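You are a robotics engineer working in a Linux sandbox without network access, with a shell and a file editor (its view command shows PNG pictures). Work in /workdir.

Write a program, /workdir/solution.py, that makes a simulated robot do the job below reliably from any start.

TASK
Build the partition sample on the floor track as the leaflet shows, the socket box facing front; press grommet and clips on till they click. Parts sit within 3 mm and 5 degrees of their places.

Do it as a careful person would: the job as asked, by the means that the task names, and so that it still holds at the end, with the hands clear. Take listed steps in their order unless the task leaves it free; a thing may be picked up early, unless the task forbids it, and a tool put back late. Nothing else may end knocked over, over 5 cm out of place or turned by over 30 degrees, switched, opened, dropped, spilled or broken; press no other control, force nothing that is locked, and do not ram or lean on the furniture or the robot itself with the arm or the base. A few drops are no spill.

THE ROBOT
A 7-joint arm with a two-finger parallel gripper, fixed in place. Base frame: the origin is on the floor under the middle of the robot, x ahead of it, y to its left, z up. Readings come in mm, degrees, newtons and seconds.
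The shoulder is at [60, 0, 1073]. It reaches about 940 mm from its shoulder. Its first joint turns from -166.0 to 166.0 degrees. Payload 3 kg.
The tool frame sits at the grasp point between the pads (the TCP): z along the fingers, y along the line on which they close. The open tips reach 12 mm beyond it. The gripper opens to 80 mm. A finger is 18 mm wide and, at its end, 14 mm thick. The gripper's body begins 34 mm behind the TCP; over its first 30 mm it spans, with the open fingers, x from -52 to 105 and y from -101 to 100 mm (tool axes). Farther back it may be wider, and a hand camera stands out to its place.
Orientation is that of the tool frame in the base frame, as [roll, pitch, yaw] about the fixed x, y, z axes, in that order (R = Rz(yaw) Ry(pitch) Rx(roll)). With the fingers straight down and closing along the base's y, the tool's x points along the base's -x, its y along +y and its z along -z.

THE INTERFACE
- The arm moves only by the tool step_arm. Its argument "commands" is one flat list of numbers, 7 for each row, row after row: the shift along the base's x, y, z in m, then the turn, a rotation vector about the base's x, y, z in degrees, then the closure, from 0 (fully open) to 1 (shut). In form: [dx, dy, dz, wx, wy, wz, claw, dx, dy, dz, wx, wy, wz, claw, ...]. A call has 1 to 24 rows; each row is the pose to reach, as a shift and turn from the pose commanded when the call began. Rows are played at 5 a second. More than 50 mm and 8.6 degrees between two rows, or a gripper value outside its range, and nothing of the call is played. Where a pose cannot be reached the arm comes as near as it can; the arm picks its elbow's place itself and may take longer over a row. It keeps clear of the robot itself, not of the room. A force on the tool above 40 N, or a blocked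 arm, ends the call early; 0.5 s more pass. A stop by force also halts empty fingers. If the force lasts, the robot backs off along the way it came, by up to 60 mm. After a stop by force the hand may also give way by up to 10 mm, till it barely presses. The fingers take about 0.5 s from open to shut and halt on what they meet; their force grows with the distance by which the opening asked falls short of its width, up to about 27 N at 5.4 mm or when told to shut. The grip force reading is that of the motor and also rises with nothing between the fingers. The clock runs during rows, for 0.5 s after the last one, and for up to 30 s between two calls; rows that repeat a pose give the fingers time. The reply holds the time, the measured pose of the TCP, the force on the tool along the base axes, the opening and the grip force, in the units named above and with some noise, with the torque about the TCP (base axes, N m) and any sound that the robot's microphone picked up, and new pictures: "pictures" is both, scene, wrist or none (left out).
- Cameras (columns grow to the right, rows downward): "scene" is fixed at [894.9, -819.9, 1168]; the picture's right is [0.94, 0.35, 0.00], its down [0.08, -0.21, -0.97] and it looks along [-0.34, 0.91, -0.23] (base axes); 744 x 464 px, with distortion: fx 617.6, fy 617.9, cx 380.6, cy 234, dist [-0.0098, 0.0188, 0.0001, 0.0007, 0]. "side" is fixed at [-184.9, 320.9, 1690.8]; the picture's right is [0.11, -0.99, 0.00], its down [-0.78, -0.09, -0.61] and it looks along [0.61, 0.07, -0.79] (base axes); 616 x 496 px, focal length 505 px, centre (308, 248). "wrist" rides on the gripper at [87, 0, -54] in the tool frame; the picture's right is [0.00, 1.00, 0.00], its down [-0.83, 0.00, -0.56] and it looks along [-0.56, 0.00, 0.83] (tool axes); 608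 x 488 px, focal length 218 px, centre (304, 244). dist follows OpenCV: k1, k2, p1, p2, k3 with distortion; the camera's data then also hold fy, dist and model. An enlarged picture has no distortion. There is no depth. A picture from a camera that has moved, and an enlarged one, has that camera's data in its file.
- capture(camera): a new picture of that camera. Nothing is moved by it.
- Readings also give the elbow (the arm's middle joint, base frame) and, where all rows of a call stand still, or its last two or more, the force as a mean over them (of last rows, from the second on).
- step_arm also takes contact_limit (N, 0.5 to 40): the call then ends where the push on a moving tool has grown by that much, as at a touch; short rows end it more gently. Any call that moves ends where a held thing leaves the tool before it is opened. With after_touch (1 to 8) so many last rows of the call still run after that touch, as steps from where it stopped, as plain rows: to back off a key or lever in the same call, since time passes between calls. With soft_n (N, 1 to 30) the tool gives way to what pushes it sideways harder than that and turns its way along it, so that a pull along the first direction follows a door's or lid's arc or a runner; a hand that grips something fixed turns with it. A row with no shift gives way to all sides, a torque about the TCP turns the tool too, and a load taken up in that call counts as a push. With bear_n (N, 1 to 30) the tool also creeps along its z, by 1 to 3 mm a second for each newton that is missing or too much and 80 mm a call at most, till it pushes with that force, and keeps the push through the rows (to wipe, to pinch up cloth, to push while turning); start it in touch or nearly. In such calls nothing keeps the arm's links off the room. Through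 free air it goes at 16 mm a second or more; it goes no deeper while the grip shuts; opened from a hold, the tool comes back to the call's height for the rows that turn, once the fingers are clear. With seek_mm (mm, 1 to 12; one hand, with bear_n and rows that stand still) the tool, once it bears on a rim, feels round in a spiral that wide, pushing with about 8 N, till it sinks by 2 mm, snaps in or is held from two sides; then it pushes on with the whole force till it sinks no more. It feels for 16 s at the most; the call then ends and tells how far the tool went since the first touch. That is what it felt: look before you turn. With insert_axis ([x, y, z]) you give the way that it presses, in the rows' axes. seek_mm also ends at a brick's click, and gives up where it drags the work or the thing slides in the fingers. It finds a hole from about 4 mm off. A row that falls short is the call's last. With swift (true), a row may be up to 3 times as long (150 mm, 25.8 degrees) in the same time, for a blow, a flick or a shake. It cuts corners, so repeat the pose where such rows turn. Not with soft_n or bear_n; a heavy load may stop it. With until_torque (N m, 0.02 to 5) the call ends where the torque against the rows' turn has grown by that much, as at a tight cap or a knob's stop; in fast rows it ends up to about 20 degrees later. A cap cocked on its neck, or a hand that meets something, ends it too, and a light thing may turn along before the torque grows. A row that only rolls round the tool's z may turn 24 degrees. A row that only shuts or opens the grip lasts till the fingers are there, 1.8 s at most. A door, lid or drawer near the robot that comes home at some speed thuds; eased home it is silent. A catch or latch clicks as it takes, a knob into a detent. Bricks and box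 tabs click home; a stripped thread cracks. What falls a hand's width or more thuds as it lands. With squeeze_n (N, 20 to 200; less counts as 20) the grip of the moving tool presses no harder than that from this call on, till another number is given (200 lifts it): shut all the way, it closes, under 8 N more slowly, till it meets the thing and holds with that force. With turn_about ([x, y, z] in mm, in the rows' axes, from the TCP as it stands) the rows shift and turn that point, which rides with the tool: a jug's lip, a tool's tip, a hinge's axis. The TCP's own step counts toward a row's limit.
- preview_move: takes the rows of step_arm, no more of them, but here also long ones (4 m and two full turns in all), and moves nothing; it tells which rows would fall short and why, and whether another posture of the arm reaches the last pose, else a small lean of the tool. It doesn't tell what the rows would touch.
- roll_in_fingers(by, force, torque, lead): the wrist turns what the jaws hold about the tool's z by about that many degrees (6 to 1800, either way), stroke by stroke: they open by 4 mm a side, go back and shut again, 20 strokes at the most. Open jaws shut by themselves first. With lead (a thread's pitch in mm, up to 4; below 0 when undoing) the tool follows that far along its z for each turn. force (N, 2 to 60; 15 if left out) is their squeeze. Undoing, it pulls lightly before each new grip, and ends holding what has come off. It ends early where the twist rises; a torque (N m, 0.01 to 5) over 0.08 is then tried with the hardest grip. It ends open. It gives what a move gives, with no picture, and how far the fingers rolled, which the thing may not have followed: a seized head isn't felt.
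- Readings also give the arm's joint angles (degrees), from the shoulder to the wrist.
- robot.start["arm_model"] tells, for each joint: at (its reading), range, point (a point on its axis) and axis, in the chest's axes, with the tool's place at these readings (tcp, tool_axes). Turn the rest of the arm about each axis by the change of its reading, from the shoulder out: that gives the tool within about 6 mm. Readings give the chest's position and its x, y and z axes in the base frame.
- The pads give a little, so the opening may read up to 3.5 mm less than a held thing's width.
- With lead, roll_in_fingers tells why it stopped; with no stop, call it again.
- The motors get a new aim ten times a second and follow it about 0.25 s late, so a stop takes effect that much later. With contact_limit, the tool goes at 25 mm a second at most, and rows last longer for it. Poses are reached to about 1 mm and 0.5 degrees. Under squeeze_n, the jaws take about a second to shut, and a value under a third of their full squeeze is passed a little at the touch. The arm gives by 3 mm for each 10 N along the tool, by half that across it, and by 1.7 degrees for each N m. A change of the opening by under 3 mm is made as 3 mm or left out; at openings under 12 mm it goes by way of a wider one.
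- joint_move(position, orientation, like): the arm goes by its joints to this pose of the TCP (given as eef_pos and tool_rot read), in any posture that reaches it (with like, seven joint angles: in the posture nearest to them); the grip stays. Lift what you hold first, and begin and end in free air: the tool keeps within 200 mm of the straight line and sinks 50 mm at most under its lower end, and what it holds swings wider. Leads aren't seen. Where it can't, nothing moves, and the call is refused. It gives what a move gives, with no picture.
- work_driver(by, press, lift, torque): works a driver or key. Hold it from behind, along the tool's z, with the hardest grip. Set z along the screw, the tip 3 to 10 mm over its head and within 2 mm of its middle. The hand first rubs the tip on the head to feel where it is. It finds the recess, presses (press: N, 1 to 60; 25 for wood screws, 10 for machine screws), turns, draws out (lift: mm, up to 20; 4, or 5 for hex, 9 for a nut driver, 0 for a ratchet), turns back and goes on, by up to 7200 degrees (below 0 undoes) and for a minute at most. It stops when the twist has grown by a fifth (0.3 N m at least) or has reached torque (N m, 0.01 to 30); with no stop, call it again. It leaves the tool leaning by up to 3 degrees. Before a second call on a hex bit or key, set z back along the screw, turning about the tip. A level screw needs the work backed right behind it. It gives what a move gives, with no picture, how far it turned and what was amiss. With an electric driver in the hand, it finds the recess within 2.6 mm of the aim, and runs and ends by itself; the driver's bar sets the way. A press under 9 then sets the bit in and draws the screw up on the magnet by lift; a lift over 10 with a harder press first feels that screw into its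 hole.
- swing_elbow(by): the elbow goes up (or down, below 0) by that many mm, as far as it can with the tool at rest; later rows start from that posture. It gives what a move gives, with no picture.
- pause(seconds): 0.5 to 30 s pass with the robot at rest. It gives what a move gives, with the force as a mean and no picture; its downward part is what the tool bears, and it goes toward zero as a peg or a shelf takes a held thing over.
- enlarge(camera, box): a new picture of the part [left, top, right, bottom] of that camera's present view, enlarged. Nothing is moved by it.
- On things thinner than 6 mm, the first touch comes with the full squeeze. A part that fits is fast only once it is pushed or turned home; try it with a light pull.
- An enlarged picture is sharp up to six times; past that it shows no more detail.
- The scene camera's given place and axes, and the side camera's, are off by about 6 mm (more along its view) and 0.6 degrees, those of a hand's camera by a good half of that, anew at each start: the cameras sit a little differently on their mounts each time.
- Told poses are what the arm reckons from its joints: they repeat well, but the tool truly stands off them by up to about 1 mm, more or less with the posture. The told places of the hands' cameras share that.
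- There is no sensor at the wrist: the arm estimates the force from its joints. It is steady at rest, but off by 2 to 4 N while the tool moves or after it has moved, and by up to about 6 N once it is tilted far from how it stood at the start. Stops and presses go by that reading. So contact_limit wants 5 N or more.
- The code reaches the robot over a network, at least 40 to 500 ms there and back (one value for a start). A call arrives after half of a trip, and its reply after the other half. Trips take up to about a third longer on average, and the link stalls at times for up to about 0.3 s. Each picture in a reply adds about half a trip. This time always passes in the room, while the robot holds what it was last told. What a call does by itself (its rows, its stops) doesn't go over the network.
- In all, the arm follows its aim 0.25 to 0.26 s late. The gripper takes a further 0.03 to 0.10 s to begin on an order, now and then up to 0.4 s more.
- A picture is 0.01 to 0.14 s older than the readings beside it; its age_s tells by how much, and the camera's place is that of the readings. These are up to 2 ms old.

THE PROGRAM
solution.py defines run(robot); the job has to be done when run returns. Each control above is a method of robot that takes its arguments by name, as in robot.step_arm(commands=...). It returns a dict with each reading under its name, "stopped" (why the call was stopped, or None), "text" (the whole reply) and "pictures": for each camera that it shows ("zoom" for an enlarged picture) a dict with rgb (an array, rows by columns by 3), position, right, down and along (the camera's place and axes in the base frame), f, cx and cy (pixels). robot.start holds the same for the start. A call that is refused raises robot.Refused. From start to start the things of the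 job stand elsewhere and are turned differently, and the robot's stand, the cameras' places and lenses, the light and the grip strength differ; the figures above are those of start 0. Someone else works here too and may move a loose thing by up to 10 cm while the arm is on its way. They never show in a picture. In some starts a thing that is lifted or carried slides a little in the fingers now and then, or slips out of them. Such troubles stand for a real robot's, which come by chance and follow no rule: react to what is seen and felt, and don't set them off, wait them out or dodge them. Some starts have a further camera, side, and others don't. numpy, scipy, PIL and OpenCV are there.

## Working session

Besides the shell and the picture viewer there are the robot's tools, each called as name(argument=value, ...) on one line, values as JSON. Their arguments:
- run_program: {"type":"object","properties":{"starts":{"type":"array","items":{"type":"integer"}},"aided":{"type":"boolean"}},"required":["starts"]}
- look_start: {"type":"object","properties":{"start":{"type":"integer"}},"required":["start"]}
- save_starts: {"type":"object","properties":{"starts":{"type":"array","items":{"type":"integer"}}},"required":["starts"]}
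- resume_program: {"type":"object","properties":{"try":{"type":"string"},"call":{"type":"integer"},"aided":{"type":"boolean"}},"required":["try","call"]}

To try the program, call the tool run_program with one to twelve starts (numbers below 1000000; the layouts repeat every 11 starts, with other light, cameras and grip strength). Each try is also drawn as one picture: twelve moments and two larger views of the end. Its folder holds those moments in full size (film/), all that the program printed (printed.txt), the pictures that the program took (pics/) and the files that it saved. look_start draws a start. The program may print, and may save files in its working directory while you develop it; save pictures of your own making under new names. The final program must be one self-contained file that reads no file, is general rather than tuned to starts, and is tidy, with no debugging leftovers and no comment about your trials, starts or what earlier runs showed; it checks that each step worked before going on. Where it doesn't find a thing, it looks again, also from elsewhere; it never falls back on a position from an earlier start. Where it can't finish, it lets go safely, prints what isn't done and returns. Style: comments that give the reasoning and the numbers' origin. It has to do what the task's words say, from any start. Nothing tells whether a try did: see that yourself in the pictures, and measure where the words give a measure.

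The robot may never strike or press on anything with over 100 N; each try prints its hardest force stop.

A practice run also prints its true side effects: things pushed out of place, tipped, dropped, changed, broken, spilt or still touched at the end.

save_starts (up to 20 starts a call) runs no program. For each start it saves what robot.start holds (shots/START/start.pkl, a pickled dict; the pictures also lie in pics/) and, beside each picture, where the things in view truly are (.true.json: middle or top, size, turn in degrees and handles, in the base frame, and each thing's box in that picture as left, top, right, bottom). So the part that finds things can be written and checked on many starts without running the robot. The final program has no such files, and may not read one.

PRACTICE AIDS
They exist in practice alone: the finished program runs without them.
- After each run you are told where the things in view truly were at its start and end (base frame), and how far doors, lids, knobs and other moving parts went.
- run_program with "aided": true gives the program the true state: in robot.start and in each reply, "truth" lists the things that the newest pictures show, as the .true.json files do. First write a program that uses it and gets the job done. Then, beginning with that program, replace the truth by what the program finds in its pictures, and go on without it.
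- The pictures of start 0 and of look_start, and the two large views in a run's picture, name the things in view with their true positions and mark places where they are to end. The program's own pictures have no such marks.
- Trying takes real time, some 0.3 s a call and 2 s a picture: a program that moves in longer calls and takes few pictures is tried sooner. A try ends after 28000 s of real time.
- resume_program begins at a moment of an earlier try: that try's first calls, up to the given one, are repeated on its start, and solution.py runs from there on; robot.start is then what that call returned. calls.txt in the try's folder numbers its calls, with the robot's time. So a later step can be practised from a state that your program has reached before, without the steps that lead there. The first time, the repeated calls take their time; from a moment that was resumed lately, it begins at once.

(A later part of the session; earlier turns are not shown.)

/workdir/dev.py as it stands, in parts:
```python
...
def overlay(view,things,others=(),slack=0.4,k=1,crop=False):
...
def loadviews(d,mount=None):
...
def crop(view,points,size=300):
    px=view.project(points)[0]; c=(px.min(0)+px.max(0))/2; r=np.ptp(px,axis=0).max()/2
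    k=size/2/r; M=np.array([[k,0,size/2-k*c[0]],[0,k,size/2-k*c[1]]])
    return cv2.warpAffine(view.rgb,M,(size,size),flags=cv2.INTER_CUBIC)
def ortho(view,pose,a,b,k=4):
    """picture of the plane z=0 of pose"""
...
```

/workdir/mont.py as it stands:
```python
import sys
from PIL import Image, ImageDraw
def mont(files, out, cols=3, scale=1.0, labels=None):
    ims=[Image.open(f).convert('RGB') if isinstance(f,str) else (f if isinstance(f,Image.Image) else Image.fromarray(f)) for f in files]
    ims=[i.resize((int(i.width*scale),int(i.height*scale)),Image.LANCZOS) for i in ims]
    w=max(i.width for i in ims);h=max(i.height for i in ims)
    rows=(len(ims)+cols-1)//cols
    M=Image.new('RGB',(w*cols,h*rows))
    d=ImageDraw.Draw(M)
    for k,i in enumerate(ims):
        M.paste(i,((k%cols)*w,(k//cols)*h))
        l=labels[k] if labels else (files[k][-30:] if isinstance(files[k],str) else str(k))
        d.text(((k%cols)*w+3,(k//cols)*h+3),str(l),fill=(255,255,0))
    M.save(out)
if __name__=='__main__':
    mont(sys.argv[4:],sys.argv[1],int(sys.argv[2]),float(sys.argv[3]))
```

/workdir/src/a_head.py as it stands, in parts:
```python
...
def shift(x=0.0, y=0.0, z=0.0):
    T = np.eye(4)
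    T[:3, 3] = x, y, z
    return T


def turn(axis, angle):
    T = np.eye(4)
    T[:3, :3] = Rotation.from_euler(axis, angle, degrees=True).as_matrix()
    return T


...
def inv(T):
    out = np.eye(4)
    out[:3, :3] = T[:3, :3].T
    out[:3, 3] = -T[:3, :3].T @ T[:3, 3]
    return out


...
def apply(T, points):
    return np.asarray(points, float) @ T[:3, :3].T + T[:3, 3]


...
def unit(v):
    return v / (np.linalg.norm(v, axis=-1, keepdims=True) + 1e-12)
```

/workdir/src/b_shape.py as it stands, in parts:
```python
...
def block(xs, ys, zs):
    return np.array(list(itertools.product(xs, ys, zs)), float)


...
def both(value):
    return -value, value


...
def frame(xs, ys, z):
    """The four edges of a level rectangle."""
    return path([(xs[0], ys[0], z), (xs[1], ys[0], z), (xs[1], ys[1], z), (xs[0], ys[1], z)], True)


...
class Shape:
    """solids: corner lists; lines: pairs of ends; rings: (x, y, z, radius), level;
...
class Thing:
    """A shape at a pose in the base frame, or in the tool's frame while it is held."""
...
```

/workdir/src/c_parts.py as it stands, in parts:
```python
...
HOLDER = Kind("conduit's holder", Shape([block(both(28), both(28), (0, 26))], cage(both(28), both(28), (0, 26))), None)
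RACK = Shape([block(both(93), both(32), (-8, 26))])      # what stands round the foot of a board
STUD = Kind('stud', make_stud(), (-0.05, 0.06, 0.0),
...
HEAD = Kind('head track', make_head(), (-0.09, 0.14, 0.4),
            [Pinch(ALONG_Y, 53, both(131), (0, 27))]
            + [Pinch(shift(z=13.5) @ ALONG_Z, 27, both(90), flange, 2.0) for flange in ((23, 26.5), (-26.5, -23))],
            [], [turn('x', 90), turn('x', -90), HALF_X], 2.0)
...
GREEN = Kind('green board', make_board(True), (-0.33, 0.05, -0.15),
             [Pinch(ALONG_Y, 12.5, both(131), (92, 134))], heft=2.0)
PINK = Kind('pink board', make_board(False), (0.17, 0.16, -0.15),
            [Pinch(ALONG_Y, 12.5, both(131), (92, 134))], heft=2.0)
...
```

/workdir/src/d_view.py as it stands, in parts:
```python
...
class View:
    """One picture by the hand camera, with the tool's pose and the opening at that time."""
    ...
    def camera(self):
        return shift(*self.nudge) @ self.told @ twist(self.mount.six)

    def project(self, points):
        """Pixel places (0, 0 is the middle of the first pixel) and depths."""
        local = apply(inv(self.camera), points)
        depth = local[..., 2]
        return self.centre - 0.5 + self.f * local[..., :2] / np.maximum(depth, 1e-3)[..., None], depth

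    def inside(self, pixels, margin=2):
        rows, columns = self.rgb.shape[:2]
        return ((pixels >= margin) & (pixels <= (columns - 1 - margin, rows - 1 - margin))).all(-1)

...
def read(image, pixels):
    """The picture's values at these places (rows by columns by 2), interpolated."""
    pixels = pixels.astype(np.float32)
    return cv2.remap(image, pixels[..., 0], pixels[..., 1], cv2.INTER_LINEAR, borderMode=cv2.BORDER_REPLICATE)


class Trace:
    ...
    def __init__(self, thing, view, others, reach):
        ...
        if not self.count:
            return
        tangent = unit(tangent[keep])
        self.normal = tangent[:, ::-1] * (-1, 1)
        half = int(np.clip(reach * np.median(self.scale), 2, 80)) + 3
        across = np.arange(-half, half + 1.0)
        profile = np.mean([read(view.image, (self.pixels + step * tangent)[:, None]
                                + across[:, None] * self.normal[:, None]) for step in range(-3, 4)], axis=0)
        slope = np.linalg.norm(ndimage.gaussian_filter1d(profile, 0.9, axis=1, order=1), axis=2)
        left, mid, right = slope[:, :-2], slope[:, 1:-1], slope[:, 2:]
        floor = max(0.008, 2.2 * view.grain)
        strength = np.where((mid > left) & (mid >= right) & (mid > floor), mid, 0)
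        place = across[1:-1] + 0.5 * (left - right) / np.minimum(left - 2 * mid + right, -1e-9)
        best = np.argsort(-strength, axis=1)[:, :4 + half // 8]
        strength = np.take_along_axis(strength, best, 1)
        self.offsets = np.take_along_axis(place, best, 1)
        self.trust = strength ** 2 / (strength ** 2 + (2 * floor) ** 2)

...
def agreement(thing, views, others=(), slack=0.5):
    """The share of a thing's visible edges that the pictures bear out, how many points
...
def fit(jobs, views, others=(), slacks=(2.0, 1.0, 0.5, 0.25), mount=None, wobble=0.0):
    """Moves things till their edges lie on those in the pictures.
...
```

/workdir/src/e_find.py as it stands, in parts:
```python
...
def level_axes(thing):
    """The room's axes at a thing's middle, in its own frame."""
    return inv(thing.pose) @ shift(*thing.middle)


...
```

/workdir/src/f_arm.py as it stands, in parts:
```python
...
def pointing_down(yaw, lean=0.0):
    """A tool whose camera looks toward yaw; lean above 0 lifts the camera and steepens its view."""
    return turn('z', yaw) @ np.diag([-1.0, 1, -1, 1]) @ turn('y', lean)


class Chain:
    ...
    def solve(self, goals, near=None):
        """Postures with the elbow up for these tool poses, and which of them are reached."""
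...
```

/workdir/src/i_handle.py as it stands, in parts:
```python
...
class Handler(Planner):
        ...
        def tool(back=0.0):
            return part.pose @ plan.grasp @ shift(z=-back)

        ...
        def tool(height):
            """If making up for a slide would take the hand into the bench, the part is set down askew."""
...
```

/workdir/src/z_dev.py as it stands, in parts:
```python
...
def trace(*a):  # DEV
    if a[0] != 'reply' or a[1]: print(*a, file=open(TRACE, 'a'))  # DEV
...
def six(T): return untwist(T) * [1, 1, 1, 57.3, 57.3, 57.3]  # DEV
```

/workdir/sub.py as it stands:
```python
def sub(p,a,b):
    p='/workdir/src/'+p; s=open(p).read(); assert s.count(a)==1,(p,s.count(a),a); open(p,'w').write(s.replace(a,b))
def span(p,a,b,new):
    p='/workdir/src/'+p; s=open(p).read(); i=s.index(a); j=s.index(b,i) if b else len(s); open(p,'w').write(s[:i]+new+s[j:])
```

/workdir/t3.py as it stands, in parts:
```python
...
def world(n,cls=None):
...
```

View /workdir/v/a.png

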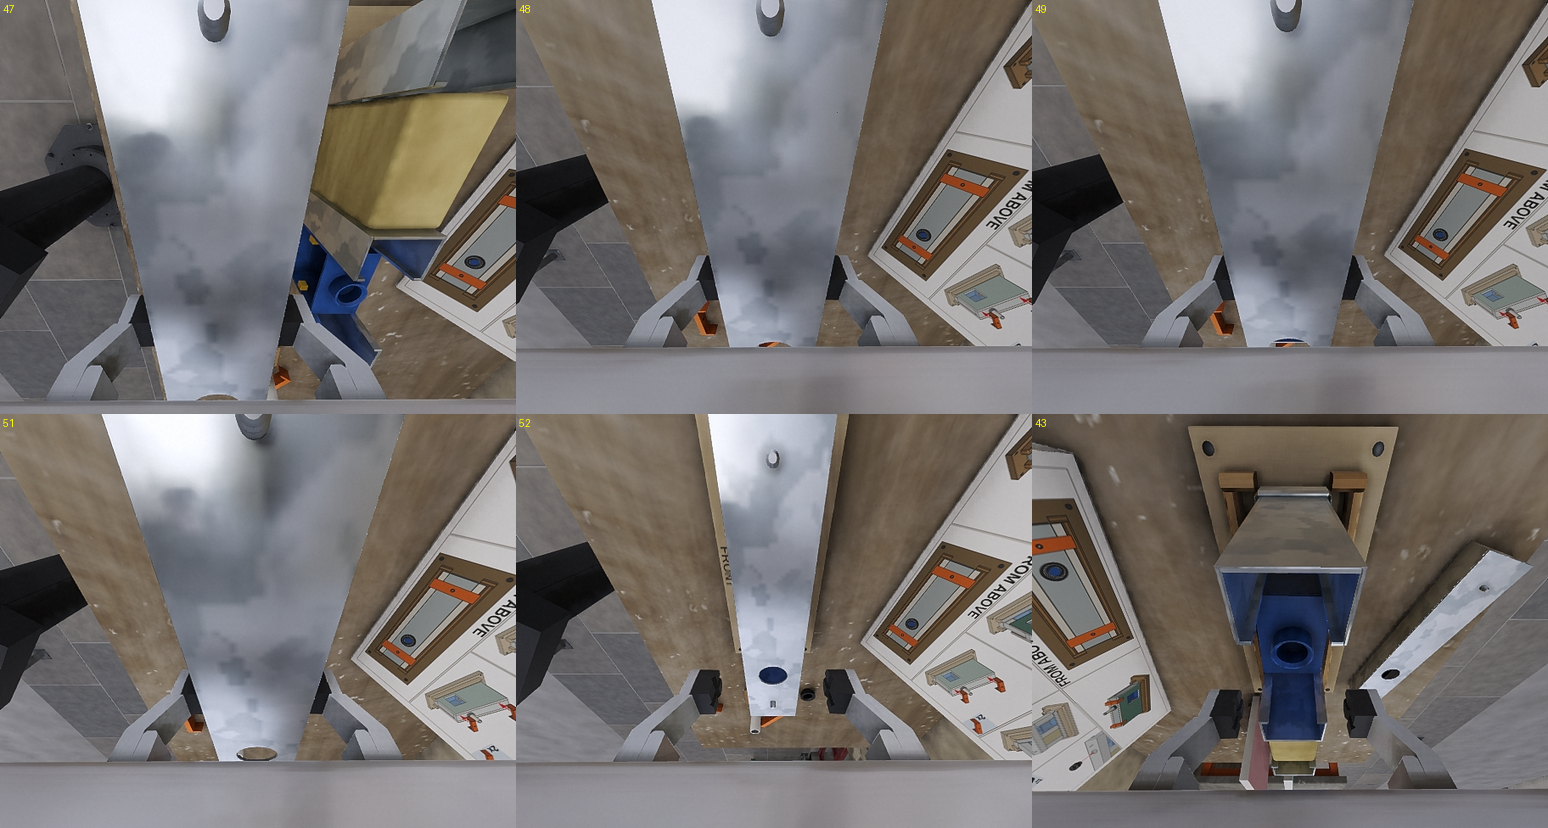

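```bash
cd /workdir && cat > t17.py <<'E'
from dev import *
ims=[];lab=[]
for run,P in (('013_start35',shift(467.2,-193.2,739.6)@turn('z',28.6)),('013_start36',shift(270.5,340.8,738.5)@turn('z',-41.4))):
    V=loadviews(run)[:22]
    c=[]
    for v in V:
        for s in (-1,1):
            pts=apply(P,block([s*131,s*115],(-30,30),(0,34)))
            px,d=v.project(pts)
            eye=apply(inv(P),v.camera[:3,3]); dirn=unit(eye-(s*131,0,15))
            if v.inside(px).all() and d.min()>20 and dirn[0]*s>0.25: c.append((dirn[0]*s*np.ptp(px,axis=0).max(),v,pts,s))
    for _,v,pts,s in sorted(c,key=lambda x:-x[0])[:4]:
        ims.append(crop(v,pts,380)); lab.append((run,v.number,s))
mont(ims,'v/a.png',4,1,lab)
E
python3 t17.py
```

```text
(no output)
```

View /workdir/v/a.png

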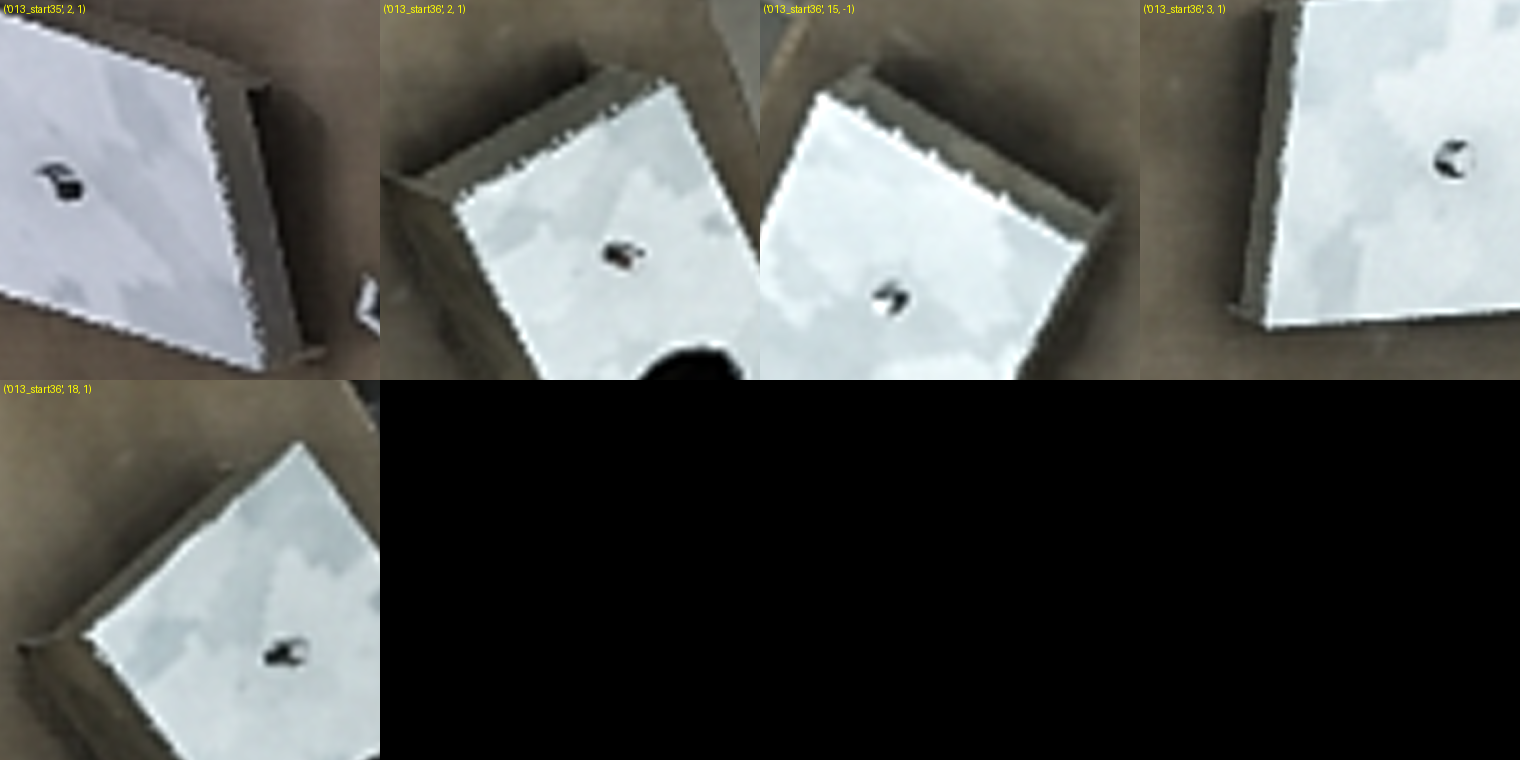

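```bash
cd /workdir && cat > t17.py <<'E'
from dev import *
V=loadviews('013_start35')
G=shift(786.9,-115.6,739.8)@turn('z',-135)@shift(0,32,0)
ims=[];lab=[];c=[]
for v in V[74:]:
    pts=apply(G,block((-100,100),(-70,70),(0,30)))
    px,d=v.project(pts)
    if d.min()>20: c.append((v.inside(px).mean()+np.ptp(px,axis=0).max()/3000,v))
for _,v in sorted(c,key=lambda x:-x[0])[:4]:
    ims.append(ortho(v,G@shift(z=8),(-110,110),(-80,80),3.4)); lab.append((v.number,apply(inv(G),v.camera[:3,3]).round()))
mont(ims,'v/a.png',2,1,lab)
E
python3 t17.py
```

```text
(no output)
```

View /workdir/v/a.png

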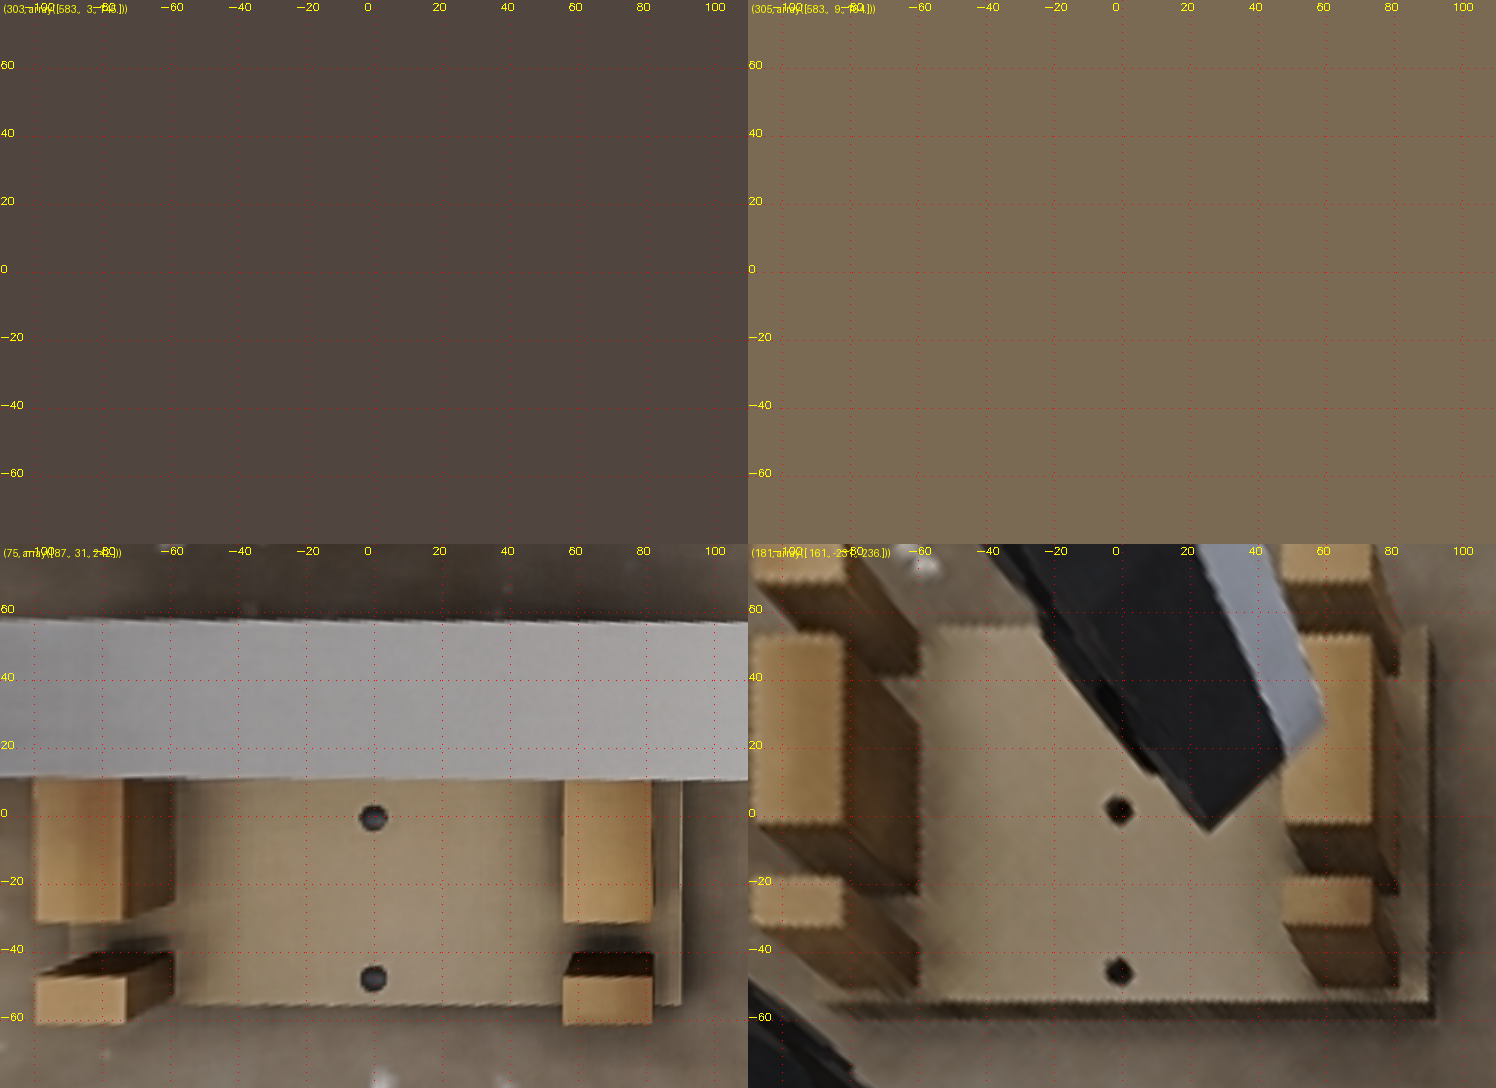

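```bash
cd /workdir && python3 - <<'E'
from sub import *
sub('src/c_parts.py',"RACK = Shape([block(both(93), both(32), (-8, 26))])      # what stands round the foot of a board",
"RACK = Shape([block(both(90), both(23), (-8, 0)), block(both(81), both(19), (0, 26))])     # round the foot of a board")
E
cat > t18.py <<'E'
from t3 import *
for n in range(11):
    m,B=world(n)
    p=[p for p in m.parts if p.kind is PINK][0]
    print('layout',n,'pink r %.0f'%np.hypot(p.pose[0,3]-60,p.pose[1,3]), apply(inv(p.pose),m.chain.shoulder).round())
m,B=world(4)
p=[p for p in m.parts if p.kind is PINK][0]
for flip in (0,180):
  print('flip',flip)
  for lean in range(-60,61,10):
    xs=np.arange(0,131,5)
    T=np.array([p.pose@shift(x,0,134+2)@pointing_down(flip,lean) for x in xs])
    j,r=m.chain.solve(T); j2,r2=m.chain.solve(shift(z=35)@T)
    if r.any():
        i=np.flatnonzero(r)[0]; print(lean,'min x',xs[i],'with rise',xs[r&r2][:1],j[i].round())
E
python3 t18.py; grep -h -A12 "plan pink" runs/012_start26/trace.txt | cut -c1-150
```

```text
layout 0 pink r 712 [ 368. -610.  326.]
layout 1 pink r 617 [ 135. -602.  326.]
layout 2 pink r 789 [ 432. -660.  326.]
layout 3 pink r 781 [ 418. -660.  326.]
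layout 4 pink r 866 [ 417. -759.  326.]
layout 5 pink r 732 [ 318. -660.  326.]
layout 6 pink r 781 [ 418. -660.  326.]
layout 7 pink r 650 [ 425. -492.  325.]
layout 8 pink r 838 [ 518. -659.  325.]
layout 9 pink r 769 [ 467. -610.  326.]
layout 10 pink r 838 [ 517. -660.  325.]
flip 0
10 min x 115 with rise [120] [ 65.  69.  -2.  37.  12.  71. 106.]
20 min x 85 with rise [85] [ 65.  69.  -1.  38.  21.  67. 102.]
30 min x 55 with rise [55] [65. 71.  1. 37. 31. 64. 98.]
40 min x 35 with rise [35] [65. 72.  1. 38. 42. 62. 92.]
50 min x 20 with rise [20] [64. 73.  1. 38. 54. 61. 85.]
60 min x 10 with rise [10] [64. 76.  1. 37. 65. 63. 79.]
flip 180
-60 min x 10 with rise [10] [  64.   76.    1.   37.   65.   63. -101.]
-50 min x 20 with rise [20] [ 64.  73.   1.  38.  54.  61. -95.]
-40 min x 35 with rise [35] [ 65.  72.   1.  38.  42.  62. -88.]
-30 min x 55 with rise [55] [ 65.  71.   1.  37.  30.  64. -82.]
-20 min x 85 with rise [85] [ 65.  69.   1.  38.  20.  67. -77.]
-10 min x 115 with rise [120] [ 64.  69.   0.  37.   9.  71. -73.]
plan pink board cost 22.2 12.5 12.0 [ 92.88  -0.   136.46]
travel 1 11 1 room 25 [ 62.1  62.3   3.8  41.6  16.8  70.4 -76.7]
confirm pink board [ 0.18  0.24  0.09 -0.03  0.18 -0.07] Agreement(share=0.9707814082488001, count=198, offered=198) 0.53 70
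confirm pink board [ 0.76 -0.13  0.33  0.01 -0.08 -0.01] Agreement(share=0.9787445558320695, count=171, offered=171) 0.55 71
grip pink board 12.5 12.2 34.2 [-0.4 -0.3  1. ] off [0.54 0.1  0.04 0.23 0.33 0.15]
hold pink board [-0.79 -0.44 -0.16 -0.27  0.12 -0.13] 0.94 82 slid [-0.79 -0.16  0.12] 0.94 72 12.2
travel 9 14 2 room 25 [  40.3   10.7   -0.8  107.4   22.2   65.5 -105.4]
base [ 0.01  0.29  0.14 -0.02  0.   -0.04] Agreement(share=0.8880399165395454, count=225, offered=561) [73]
travel 6 6 6 room 25 [  42.3   33.9   -3.3   73.1   22.6   75.9 -101.1]
hold pink board [ 0.48 -0.   -0.31  0.17  0.27  0.06] 0.89 82 slid [ 0.48 -0.31  0.27] 0.89 74 12.2
base [ 0.09  0.15  0.23 -0.04 -0.   -0.02] Agreement(share=0.881799750553733, count=363, offered=1105) [73, 74]
down pink board aim [0. 0.] height 13.3 None [ 0.1 -0.2 -0.9] [-0.38 -0.01 -0.13] 12.2 1
base [ 0.04  0.16 -0.1  -0.01  0.03 -0.04] Agreement(share=0.8580634722595795, count=247, offered=564) [75]Traceback (most recent call last):
  File "<stdin>", line 2, in <module>
  File "/workdir/sub.py", line 2, in sub
    p='/workdir/src/'+p; s=open(p).read(); assert s.count(a)==1,(p,s.count(a),a); open(p,'w').write(s.replace(a,b))
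                           ~~~~^^^
FileNotFoundError: [Errno 2] No such file or directory: '/workdir/src/src/c_parts.py'
```

```bash
cd /workdir && python3 - <<'E'
from sub import *
sub('c_parts.py',"RACK = Shape([block(both(93), both(32), (-8, 26))])      # what stands round the foot of a board",
"RACK = Shape([block(both(90), both(23), (-8, 0)), block(both(81), both(19), (0, 26))])     # round the foot of a board")
E
cat sub.py; grep -H "hunt leaflet" runs/01[23]*/trace.txt | cut -c1-130; grep -c . runs/013_start36/printed.txt; cat > t17.py <<'E'
from dev import *
V=loadviews('013_start36')
ids=[2,3,4,5,6,7,20,21,44]
mont([V[i-1].rgb for i in ids],'v/a.png',3,0.85,ids)
E
python3 t17.py
```

```text
def sub(p,a,b):
    p='/workdir/src/'+p; s=open(p).read(); assert s.count(a)==1,(p,s.count(a),a); open(p,'w').write(s.replace(a,b))
def span(p,a,b,new):
    p='/workdir/src/'+p; s=open(p).read(); i=s.index(a); j=s.index(b,i) if b else len(s); open(p,'w').write(s[:i]+new+s[j:])
runs/012_start23/trace.txt:hunt leaflet 0.84 [225.06 876.76 876.22] like 0.76
runs/012_start23/trace.txt:hunt leaflet 0.34 [700.94 376.51 871.44] like 0.23
runs/012_start23/trace.txt:hunt leaflet 0.34 [700.96 376.53 871.5 ] like 0.23
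runs/012_start23/trace.txt:hunt leaflet 0.31 [637.48 376.35 870.04] like 0.19
runs/012_start24/trace.txt:hunt leaflet 0.82 [ 789.54 -536.16  874.06] like 0.66
runs/012_start24/trace.txt:hunt leaflet 0.38 [959.42  35.49 870.09] like 0.30
runs/012_start24/trace.txt:hunt leaflet 0.32 [ 105.55 -692.59  868.87] like 0.17
runs/012_start24/trace.txt:hunt leaflet 0.32 [ 153.01 -740.59  868.48] like 0.18
runs/012_start24/trace.txt:hunt leaflet 0.27 [ 173.83 -760.28  869.78] like 0.13
runs/012_start25/trace.txt:hunt leaflet 0.83 [666.94 717.61 875.05] like 0.76
runs/012_start25/trace.txt:hunt leaflet 0.47 [801.32  73.92 871.19] like 0.16
runs/012_start26/trace.txt:hunt leaflet 0.81 [768.16 727.64 868.08] like 0.66
runs/012_start27/trace.txt:hunt leaflet 0.88 [732.32 550.9  876.97] like 0.81
runs/012_start27/trace.txt:hunt leaflet 0.32 [119.18 845.51 872.2 ] like 0.16
runs/012_start27/trace.txt:hunt leaflet 0.27 [885.59  18.32 870.23] like 0.16
runs/012_start27/trace.txt:hunt leaflet 0.21 [211.5  690.65 873.6 ] like 0.25
runs/013_start34/trace.txt:hunt leaflet 0.87 [224.66 877.63 878.07] like 0.73
runs/013_start34/trace.txt:hunt leaflet 0.31 [-312.42  669.15  873.81] like 0.19
runs/013_start34/trace.txt:hunt leaflet 0.26 [673.55 376.62 873.14] like 0.20
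runs/013_start34/trace.txt:hunt leaflet 0.22 [-224.57  546.68  873.46] like 0.33
runs/013_start35/trace.txt:hunt leaflet 0.84 [ 791.68 -536.98  874.82] like 0.62
runs/013_start35/trace.txt:hunt leaflet 0.35 [756.38  -7.75 870.16] like 0.28
runs/013_start35/trace.txt:hunt leaflet 0.33 [ 171.25 -503.47  872.29] like 0.19
runs/013_start36/trace.txt:hunt leaflet 0.54 [-87.09 780.49 874.16] like 0.23
runs/013_start36/trace.txt:hunt leaflet 0.26 [297.2  359.31 874.21] like 0.39
runs/013_start36/trace.txt:hunt leaflet 0.26 [343.77 312.14 874.3 ] like 0.33
runs/013_start36/trace.txt:hunt leaflet 0.21 [287.68 368.86 874.4 ] like 0.37
runs/013_start37/trace.txt:hunt leaflet 0.82 [767.22 724.64 880.74] like 0.68
runs/013_start37/trace.txt:hunt leaflet 0.29 [132.92 863.94 876.81] like 0.24
runs/013_start37/trace.txt:hunt leaflet 0.29 [125.09 776.65 877.68] like 0.23
20
```

View /workdir/v/a.png

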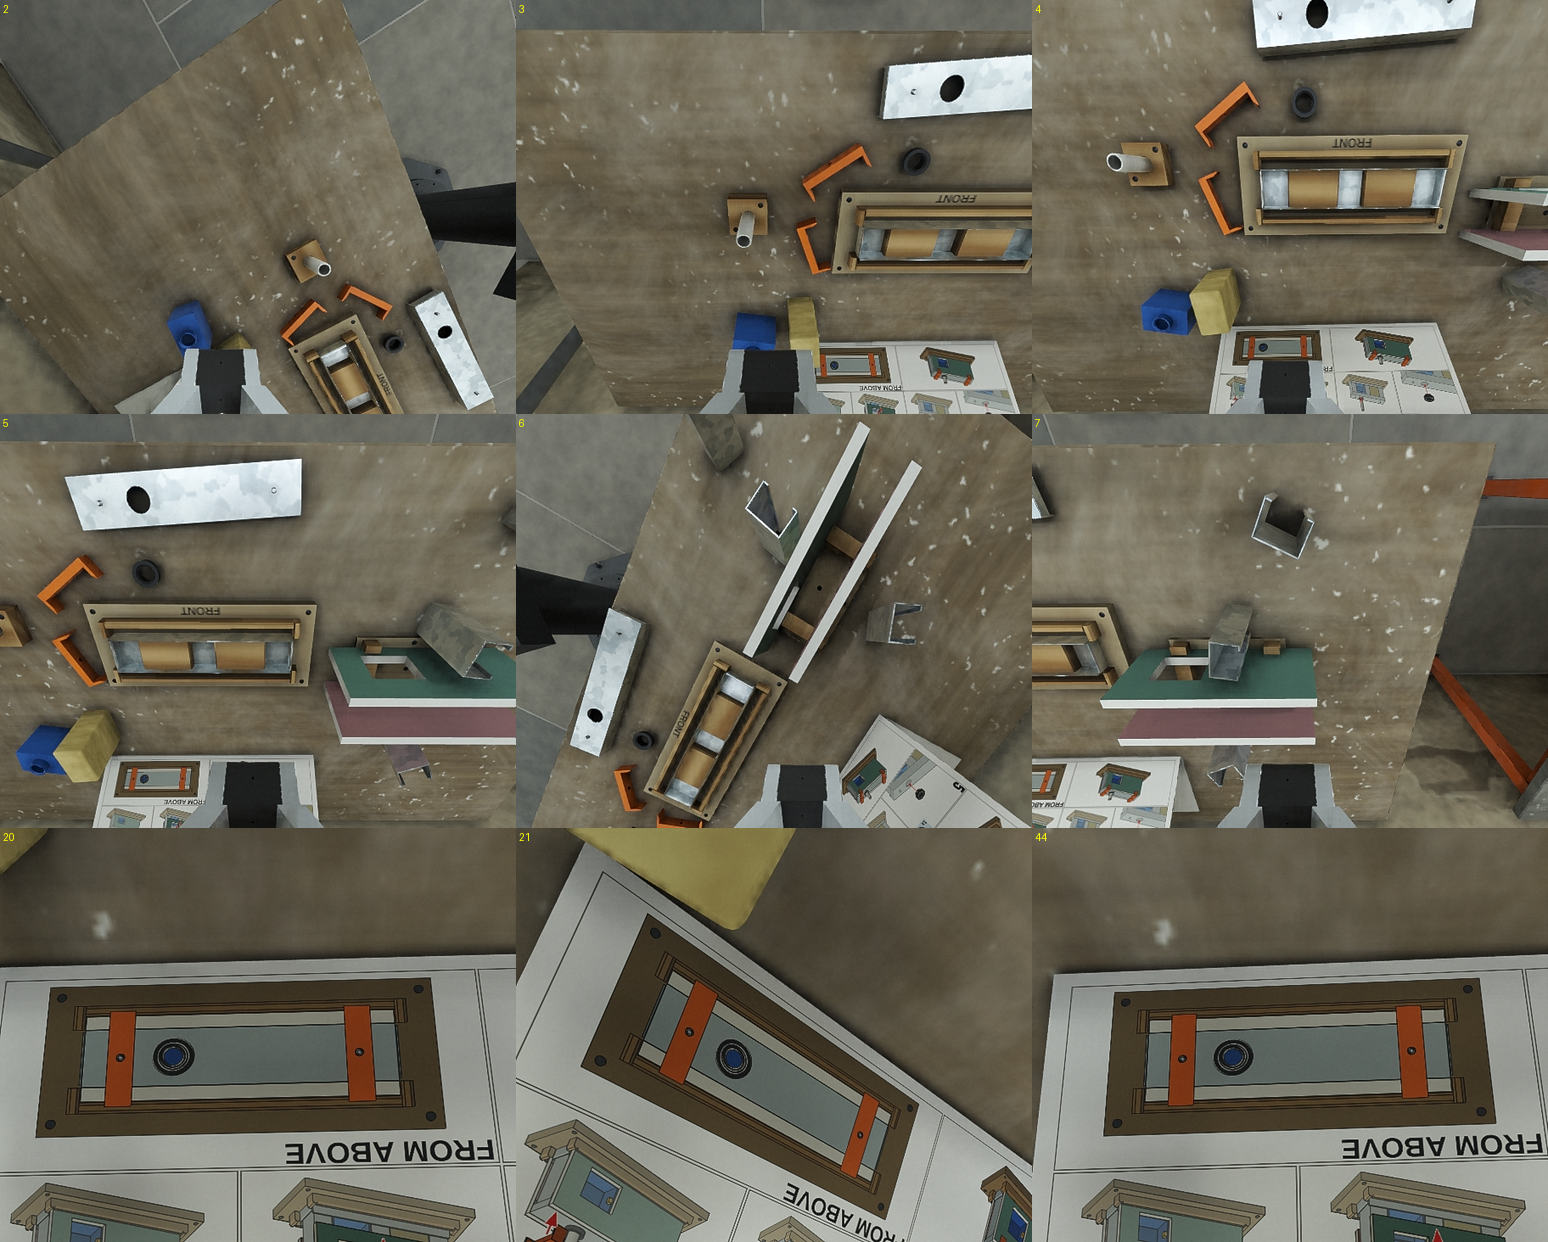

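```bash
cd /workdir && cat > t19.py <<'E'
from dev import *
import re
# held boards: z and pitch read against the grasp
def test():
  for run in ('012_start22','012_start26','012_start27','013_start34','013_start35','013_start37'):
    V=loadviews(run); L=open(f'runs/{run}/trace.txt').read().split('\n')
    for i,l in enumerate(L):
        if l.startswith('plan') and 'board' in l:
            kind=GREEN if 'green' in l else PINK
            g=[float(x) for x in l[l.index('[')+1:l.index(']')].split()]
            if abs(g[0])>1: continue
            out=[]
            for k in L[i:i+25]:
                if k.startswith('hold '+kind.name):
                    n=int(k.split()[-2]); v=V[n-1]
                    th=Thing(kind.shape,inv(shift(*g)@pointing_down(0)),True); was=th.pose
                    for _ in range(3): fit([(th,inv(th.pose),(.01,1,3,.7,3,1))],[v],slacks=(1,.5,.25))
                    s=six(th.pose@inv(was)); out.append('%d: z %.2f pitch %.2f A %.2f'%(n,s[2],s[4],agreement(th,[v]).share))
            print(run,kind.name,out)
test()
E
python3 t19.py; python3 - <<'E'
from sub import *
sub('d_view.py',"""        slope = np.linalg.norm(ndimage.gaussian_filter1d(profile, 0.9, axis=1, order=1), axis=2)
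        left, mid, right = slope[:, :-2], slope[:, 1:-1], slope[:, 2:]
        floor = max(0.008, 2.2 * view.grain)
        strength = np.where((mid > left) & (mid >= right) & (mid > floor), mid, 0)
""","""        # The logarithm tells an edge's strength, but would put its place too far on the dark side.
        strength, slope = (np.linalg.norm(ndimage.gaussian_filter1d(values, 0.9, axis=1, order=1), axis=2)
                           for values in (profile, np.exp(profile)))
        left, mid, right = slope[:, :-2], slope[:, 1:-1], slope[:, 2:]
        floor = max(0.008, 2.2 * view.grain)
        strength = strength[:, 1:-1] * ((mid > left) & (mid >= right) & (strength[:, 1:-1] > floor))
""")
E
echo; python3 t19.py
```

```text
Traceback (most recent call last):
  File "/workdir/t19.py", line 20, in <module>
    test()
    ~~~~^^
  File "/workdir/t19.py", line 6, in test
    V=loadviews(run); L=open(f'runs/{run}/trace.txt').read().split('\n')
  File "/workdir/dev.py", line 66, in loadviews
    with open(glob.glob(f'/workdir/runs/{d}/views.pkl' if 'start' in d else f'/workdir/runs/{d}*/views.pkl')[0],'rb') as f:
              ~~~~~~~~~~~~~~~~~~~~~~~~~~~~~~~~~~~~~~~~~~~~~~~~~~~~~~~~~~~~~~~~~~~~~~~~~~~~~~~~~~~~~~~~~~~~~~^^^
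IndexError: list index out of range
Traceback (most recent call last):
  File "/workdir/t19.py", line 20, in <module>
    test()
    ~~~~^^
  File "/workdir/t19.py", line 6, in test
    V=loadviews(run); L=open(f'runs/{run}/trace.txt').read().split('\n')
  File "/workdir/dev.py", line 66, in loadviews
    with open(glob.glob(f'/workdir/runs/{d}/views.pkl' if 'start' in d else f'/workdir/runs/{d}*/views.pkl')[0],'rb') as f:
              ~~~~~~~~~~~~~~~~~~~~~~~~~~~~~~~~~~~~~~~~~~~~~~~~~~~~~~~~~~~~~~~~~~~~~~~~~~~~~~~~~~~~~~~~~~~~~~^^^
IndexError: list index out of range
```

```bash
cd /workdir && ls runs; sed -i "s/'012_start22'/'011_start22'/" t19.py; python3 t19.py; cp src/d_view.py /tmp/d_new.py; sed -i 's/for values in (profile, np.exp(profile))/for values in (profile, profile)/' src/d_view.py; echo OLD; python3 t19.py; cp /tmp/d_new.py src/d_view.py
```

```text
002_start0
003_start0
004_start0
005_start0
006_start0
007_start0
008_start1
009_start5
010_start0
010_start1
010_start10
010_start16
010_start17
010_start2
010_start3
010_start4
010_start7
010_start8
010_start9
011_start22
012_start23
012_start24
012_start25
012_start26
012_start27
013_start34
013_start35
013_start36
013_start37
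011_start22 green board ['66: z 0.70 pitch -0.20 A 0.96', '68: z 0.96 pitch -0.19 A 0.77']
011_start22 pink board ['72: z 0.77 pitch -0.07 A 0.98', '74: z 0.95 pitch -0.09 A 0.92']
012_start27 green board ['66: z 0.01 pitch -0.04 A 0.96', '68: z 0.56 pitch 0.09 A 0.90', '69: z 0.06 pitch 0.91 A 0.90', '70: z 0.36 pitch 0.20 A 0.89']
012_start27 pink board ['74: z -0.20 pitch -0.09 A 0.99', '76: z 0.28 pitch -0.09 A 0.94']
013_start34 green board ['74: z 0.29 pitch -0.36 A 0.98', '76: z 0.30 pitch -0.22 A 0.86']
013_start34 pink board ['80: z 0.23 pitch -0.04 A 0.98', '82: z 0.09 pitch -0.08 A 0.93']
013_start35 green board ['69: z -0.37 pitch -0.27 A 0.99', '71: z 0.04 pitch -0.17 A 0.84']
013_start35 pink board ['75: z -0.08 pitch -0.26 A 0.98', '77: z -0.19 pitch -0.11 A 0.95']
OLD
011_start22 green board ['66: z 0.31 pitch -0.30 A 0.96', '68: z 0.69 pitch -0.28 A 0.77']
011_start22 pink board ['72: z 0.41 pitch -0.16 A 0.98', '74: z 0.72 pitch -0.17 A 0.92']
012_start27 green board ['66: z -0.36 pitch -0.16 A 0.96', '68: z 0.34 pitch 0.01 A 0.90', '69: z -0.18 pitch 0.84 A 0.90', '70: z 0.12 pitch 0.14 A 0.88']
012_start27 pink board ['74: z -0.54 pitch -0.21 A 0.98', '76: z 0.11 pitch -0.14 A 0.93']
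013_start34 green board ['74: z -0.02 pitch -0.46 A 0.98', '76: z 0.06 pitch -0.31 A 0.86']
013_start34 pink board ['80: z -0.08 pitch -0.16 A 0.98', '82: z -0.13 pitch -0.19 A 0.93']
013_start35 green board ['69: z -0.69 pitch -0.39 A 0.99', '71: z -0.10 pitch -0.22 A 0.82']
013_start35 pink board ['75: z -0.36 pitch -0.33 A 0.99', '77: z -0.38 pitch -0.10 A 0.95']
```

```bash
cd /workdir && grep -h -A25 "plan green" runs/012_start27/trace.txt | grep "down\|hold" | cut -c1-150; cat > t20.py <<'E'
from dev import *
# head: pins and caps
x,y,top=131,26.5,27
sh=Shape(HEAD.shape.solids, frame(both(x),both(y),top)+[((-x,s,0),(x,s,0)) for s in both(y)]+[((s*x,-24,12),(s*x,24,12)) for s in both(1)], [(55.5,0,top,13.1),(100,0,34,2.0),(-100,0,34,2.0),(100,0,27,2.5),(-100,0,27,2.5)],spacing=1.5)
V=loadviews('013_start35')
P=shift(467.2,-193.2,740.6)@turn('z',28.6)
th=Thing(sh,P); vs=V[:13]+V[43:45]
fit([(th,level_axes(th),(2,2,2,.1,.1,1))],V[43:45]); print(th.pose[:3,3])
ims=[]
for v in V[43:45]:
    for s in (-100,100):
        pts=apply(th.pose,block((s-8,s+8),(-8,8),(24,38)))
        if v.inside(view_px:=v.project(pts)[0]).all():
            o=View.__new__(View); o.__dict__.update(v.__dict__); o.rgb=overlay(v,[th]); ims+= [crop(v,pts,380),crop(o,pts,380)]
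th2=Thing(sh,inv(shift(.36,0,17.64)@pointing_down(180)),True)
for n in (46,47):
    v=V[n-1]; fit([(th2,inv(th2.pose),(1,1,1,1,1,1))],[v]); pts=apply(v.tool@th2.pose,block((-108,-92),(-8,8),(24,38)))
    o=View.__new__(View); o.__dict__.update(v.__dict__); o.rgb=overlay(v,[th2]); ims+= [crop(v,pts,380),crop(o,pts,380)]
mont(ims,'v/a.png',4)
E
python3 t20.py
```

```text
hold green board [ 0.   -0.18 -0.33  0.02 -0.15 -0.3 ] 0.96 84 slid [ 6.06 -0.39 -0.12] 0.96 66 12.3
hold green board [ 0.02  0.27  0.63 -0.03  0.14  0.15] 0.89 84 slid [9.01 0.65 0.2 ] 0.88 68 12.3
down green board aim [0. 0.] height 16.7 stopped in row 12: the force on the tool changed by as much as was asked; the commanded pose now lies on the 
hold green board [ 0.01  0.03 -0.46 -0.    0.84  0.04] 0.90 86 slid [ 9.01 -0.53  0.8 ] 0.88 69 12.3
down green board aim [0. 0.] height 19.1 stopped in row 11: the force on the tool changed by as much as was asked; the commanded pose now lies on the 
hold green board [-0.   -0.23  0.26  0.02 -0.67 -0.04] 0.88 84 slid [-9.    0.27 -0.69] 0.89 70 12.3
down green board aim [0.9 0. ] height 13.4 None [-1.2  0.3 -0.6] [ 0.08 -0.27 -0.09] 12.3 1
[ 467.12 -193.28  741.01]
```

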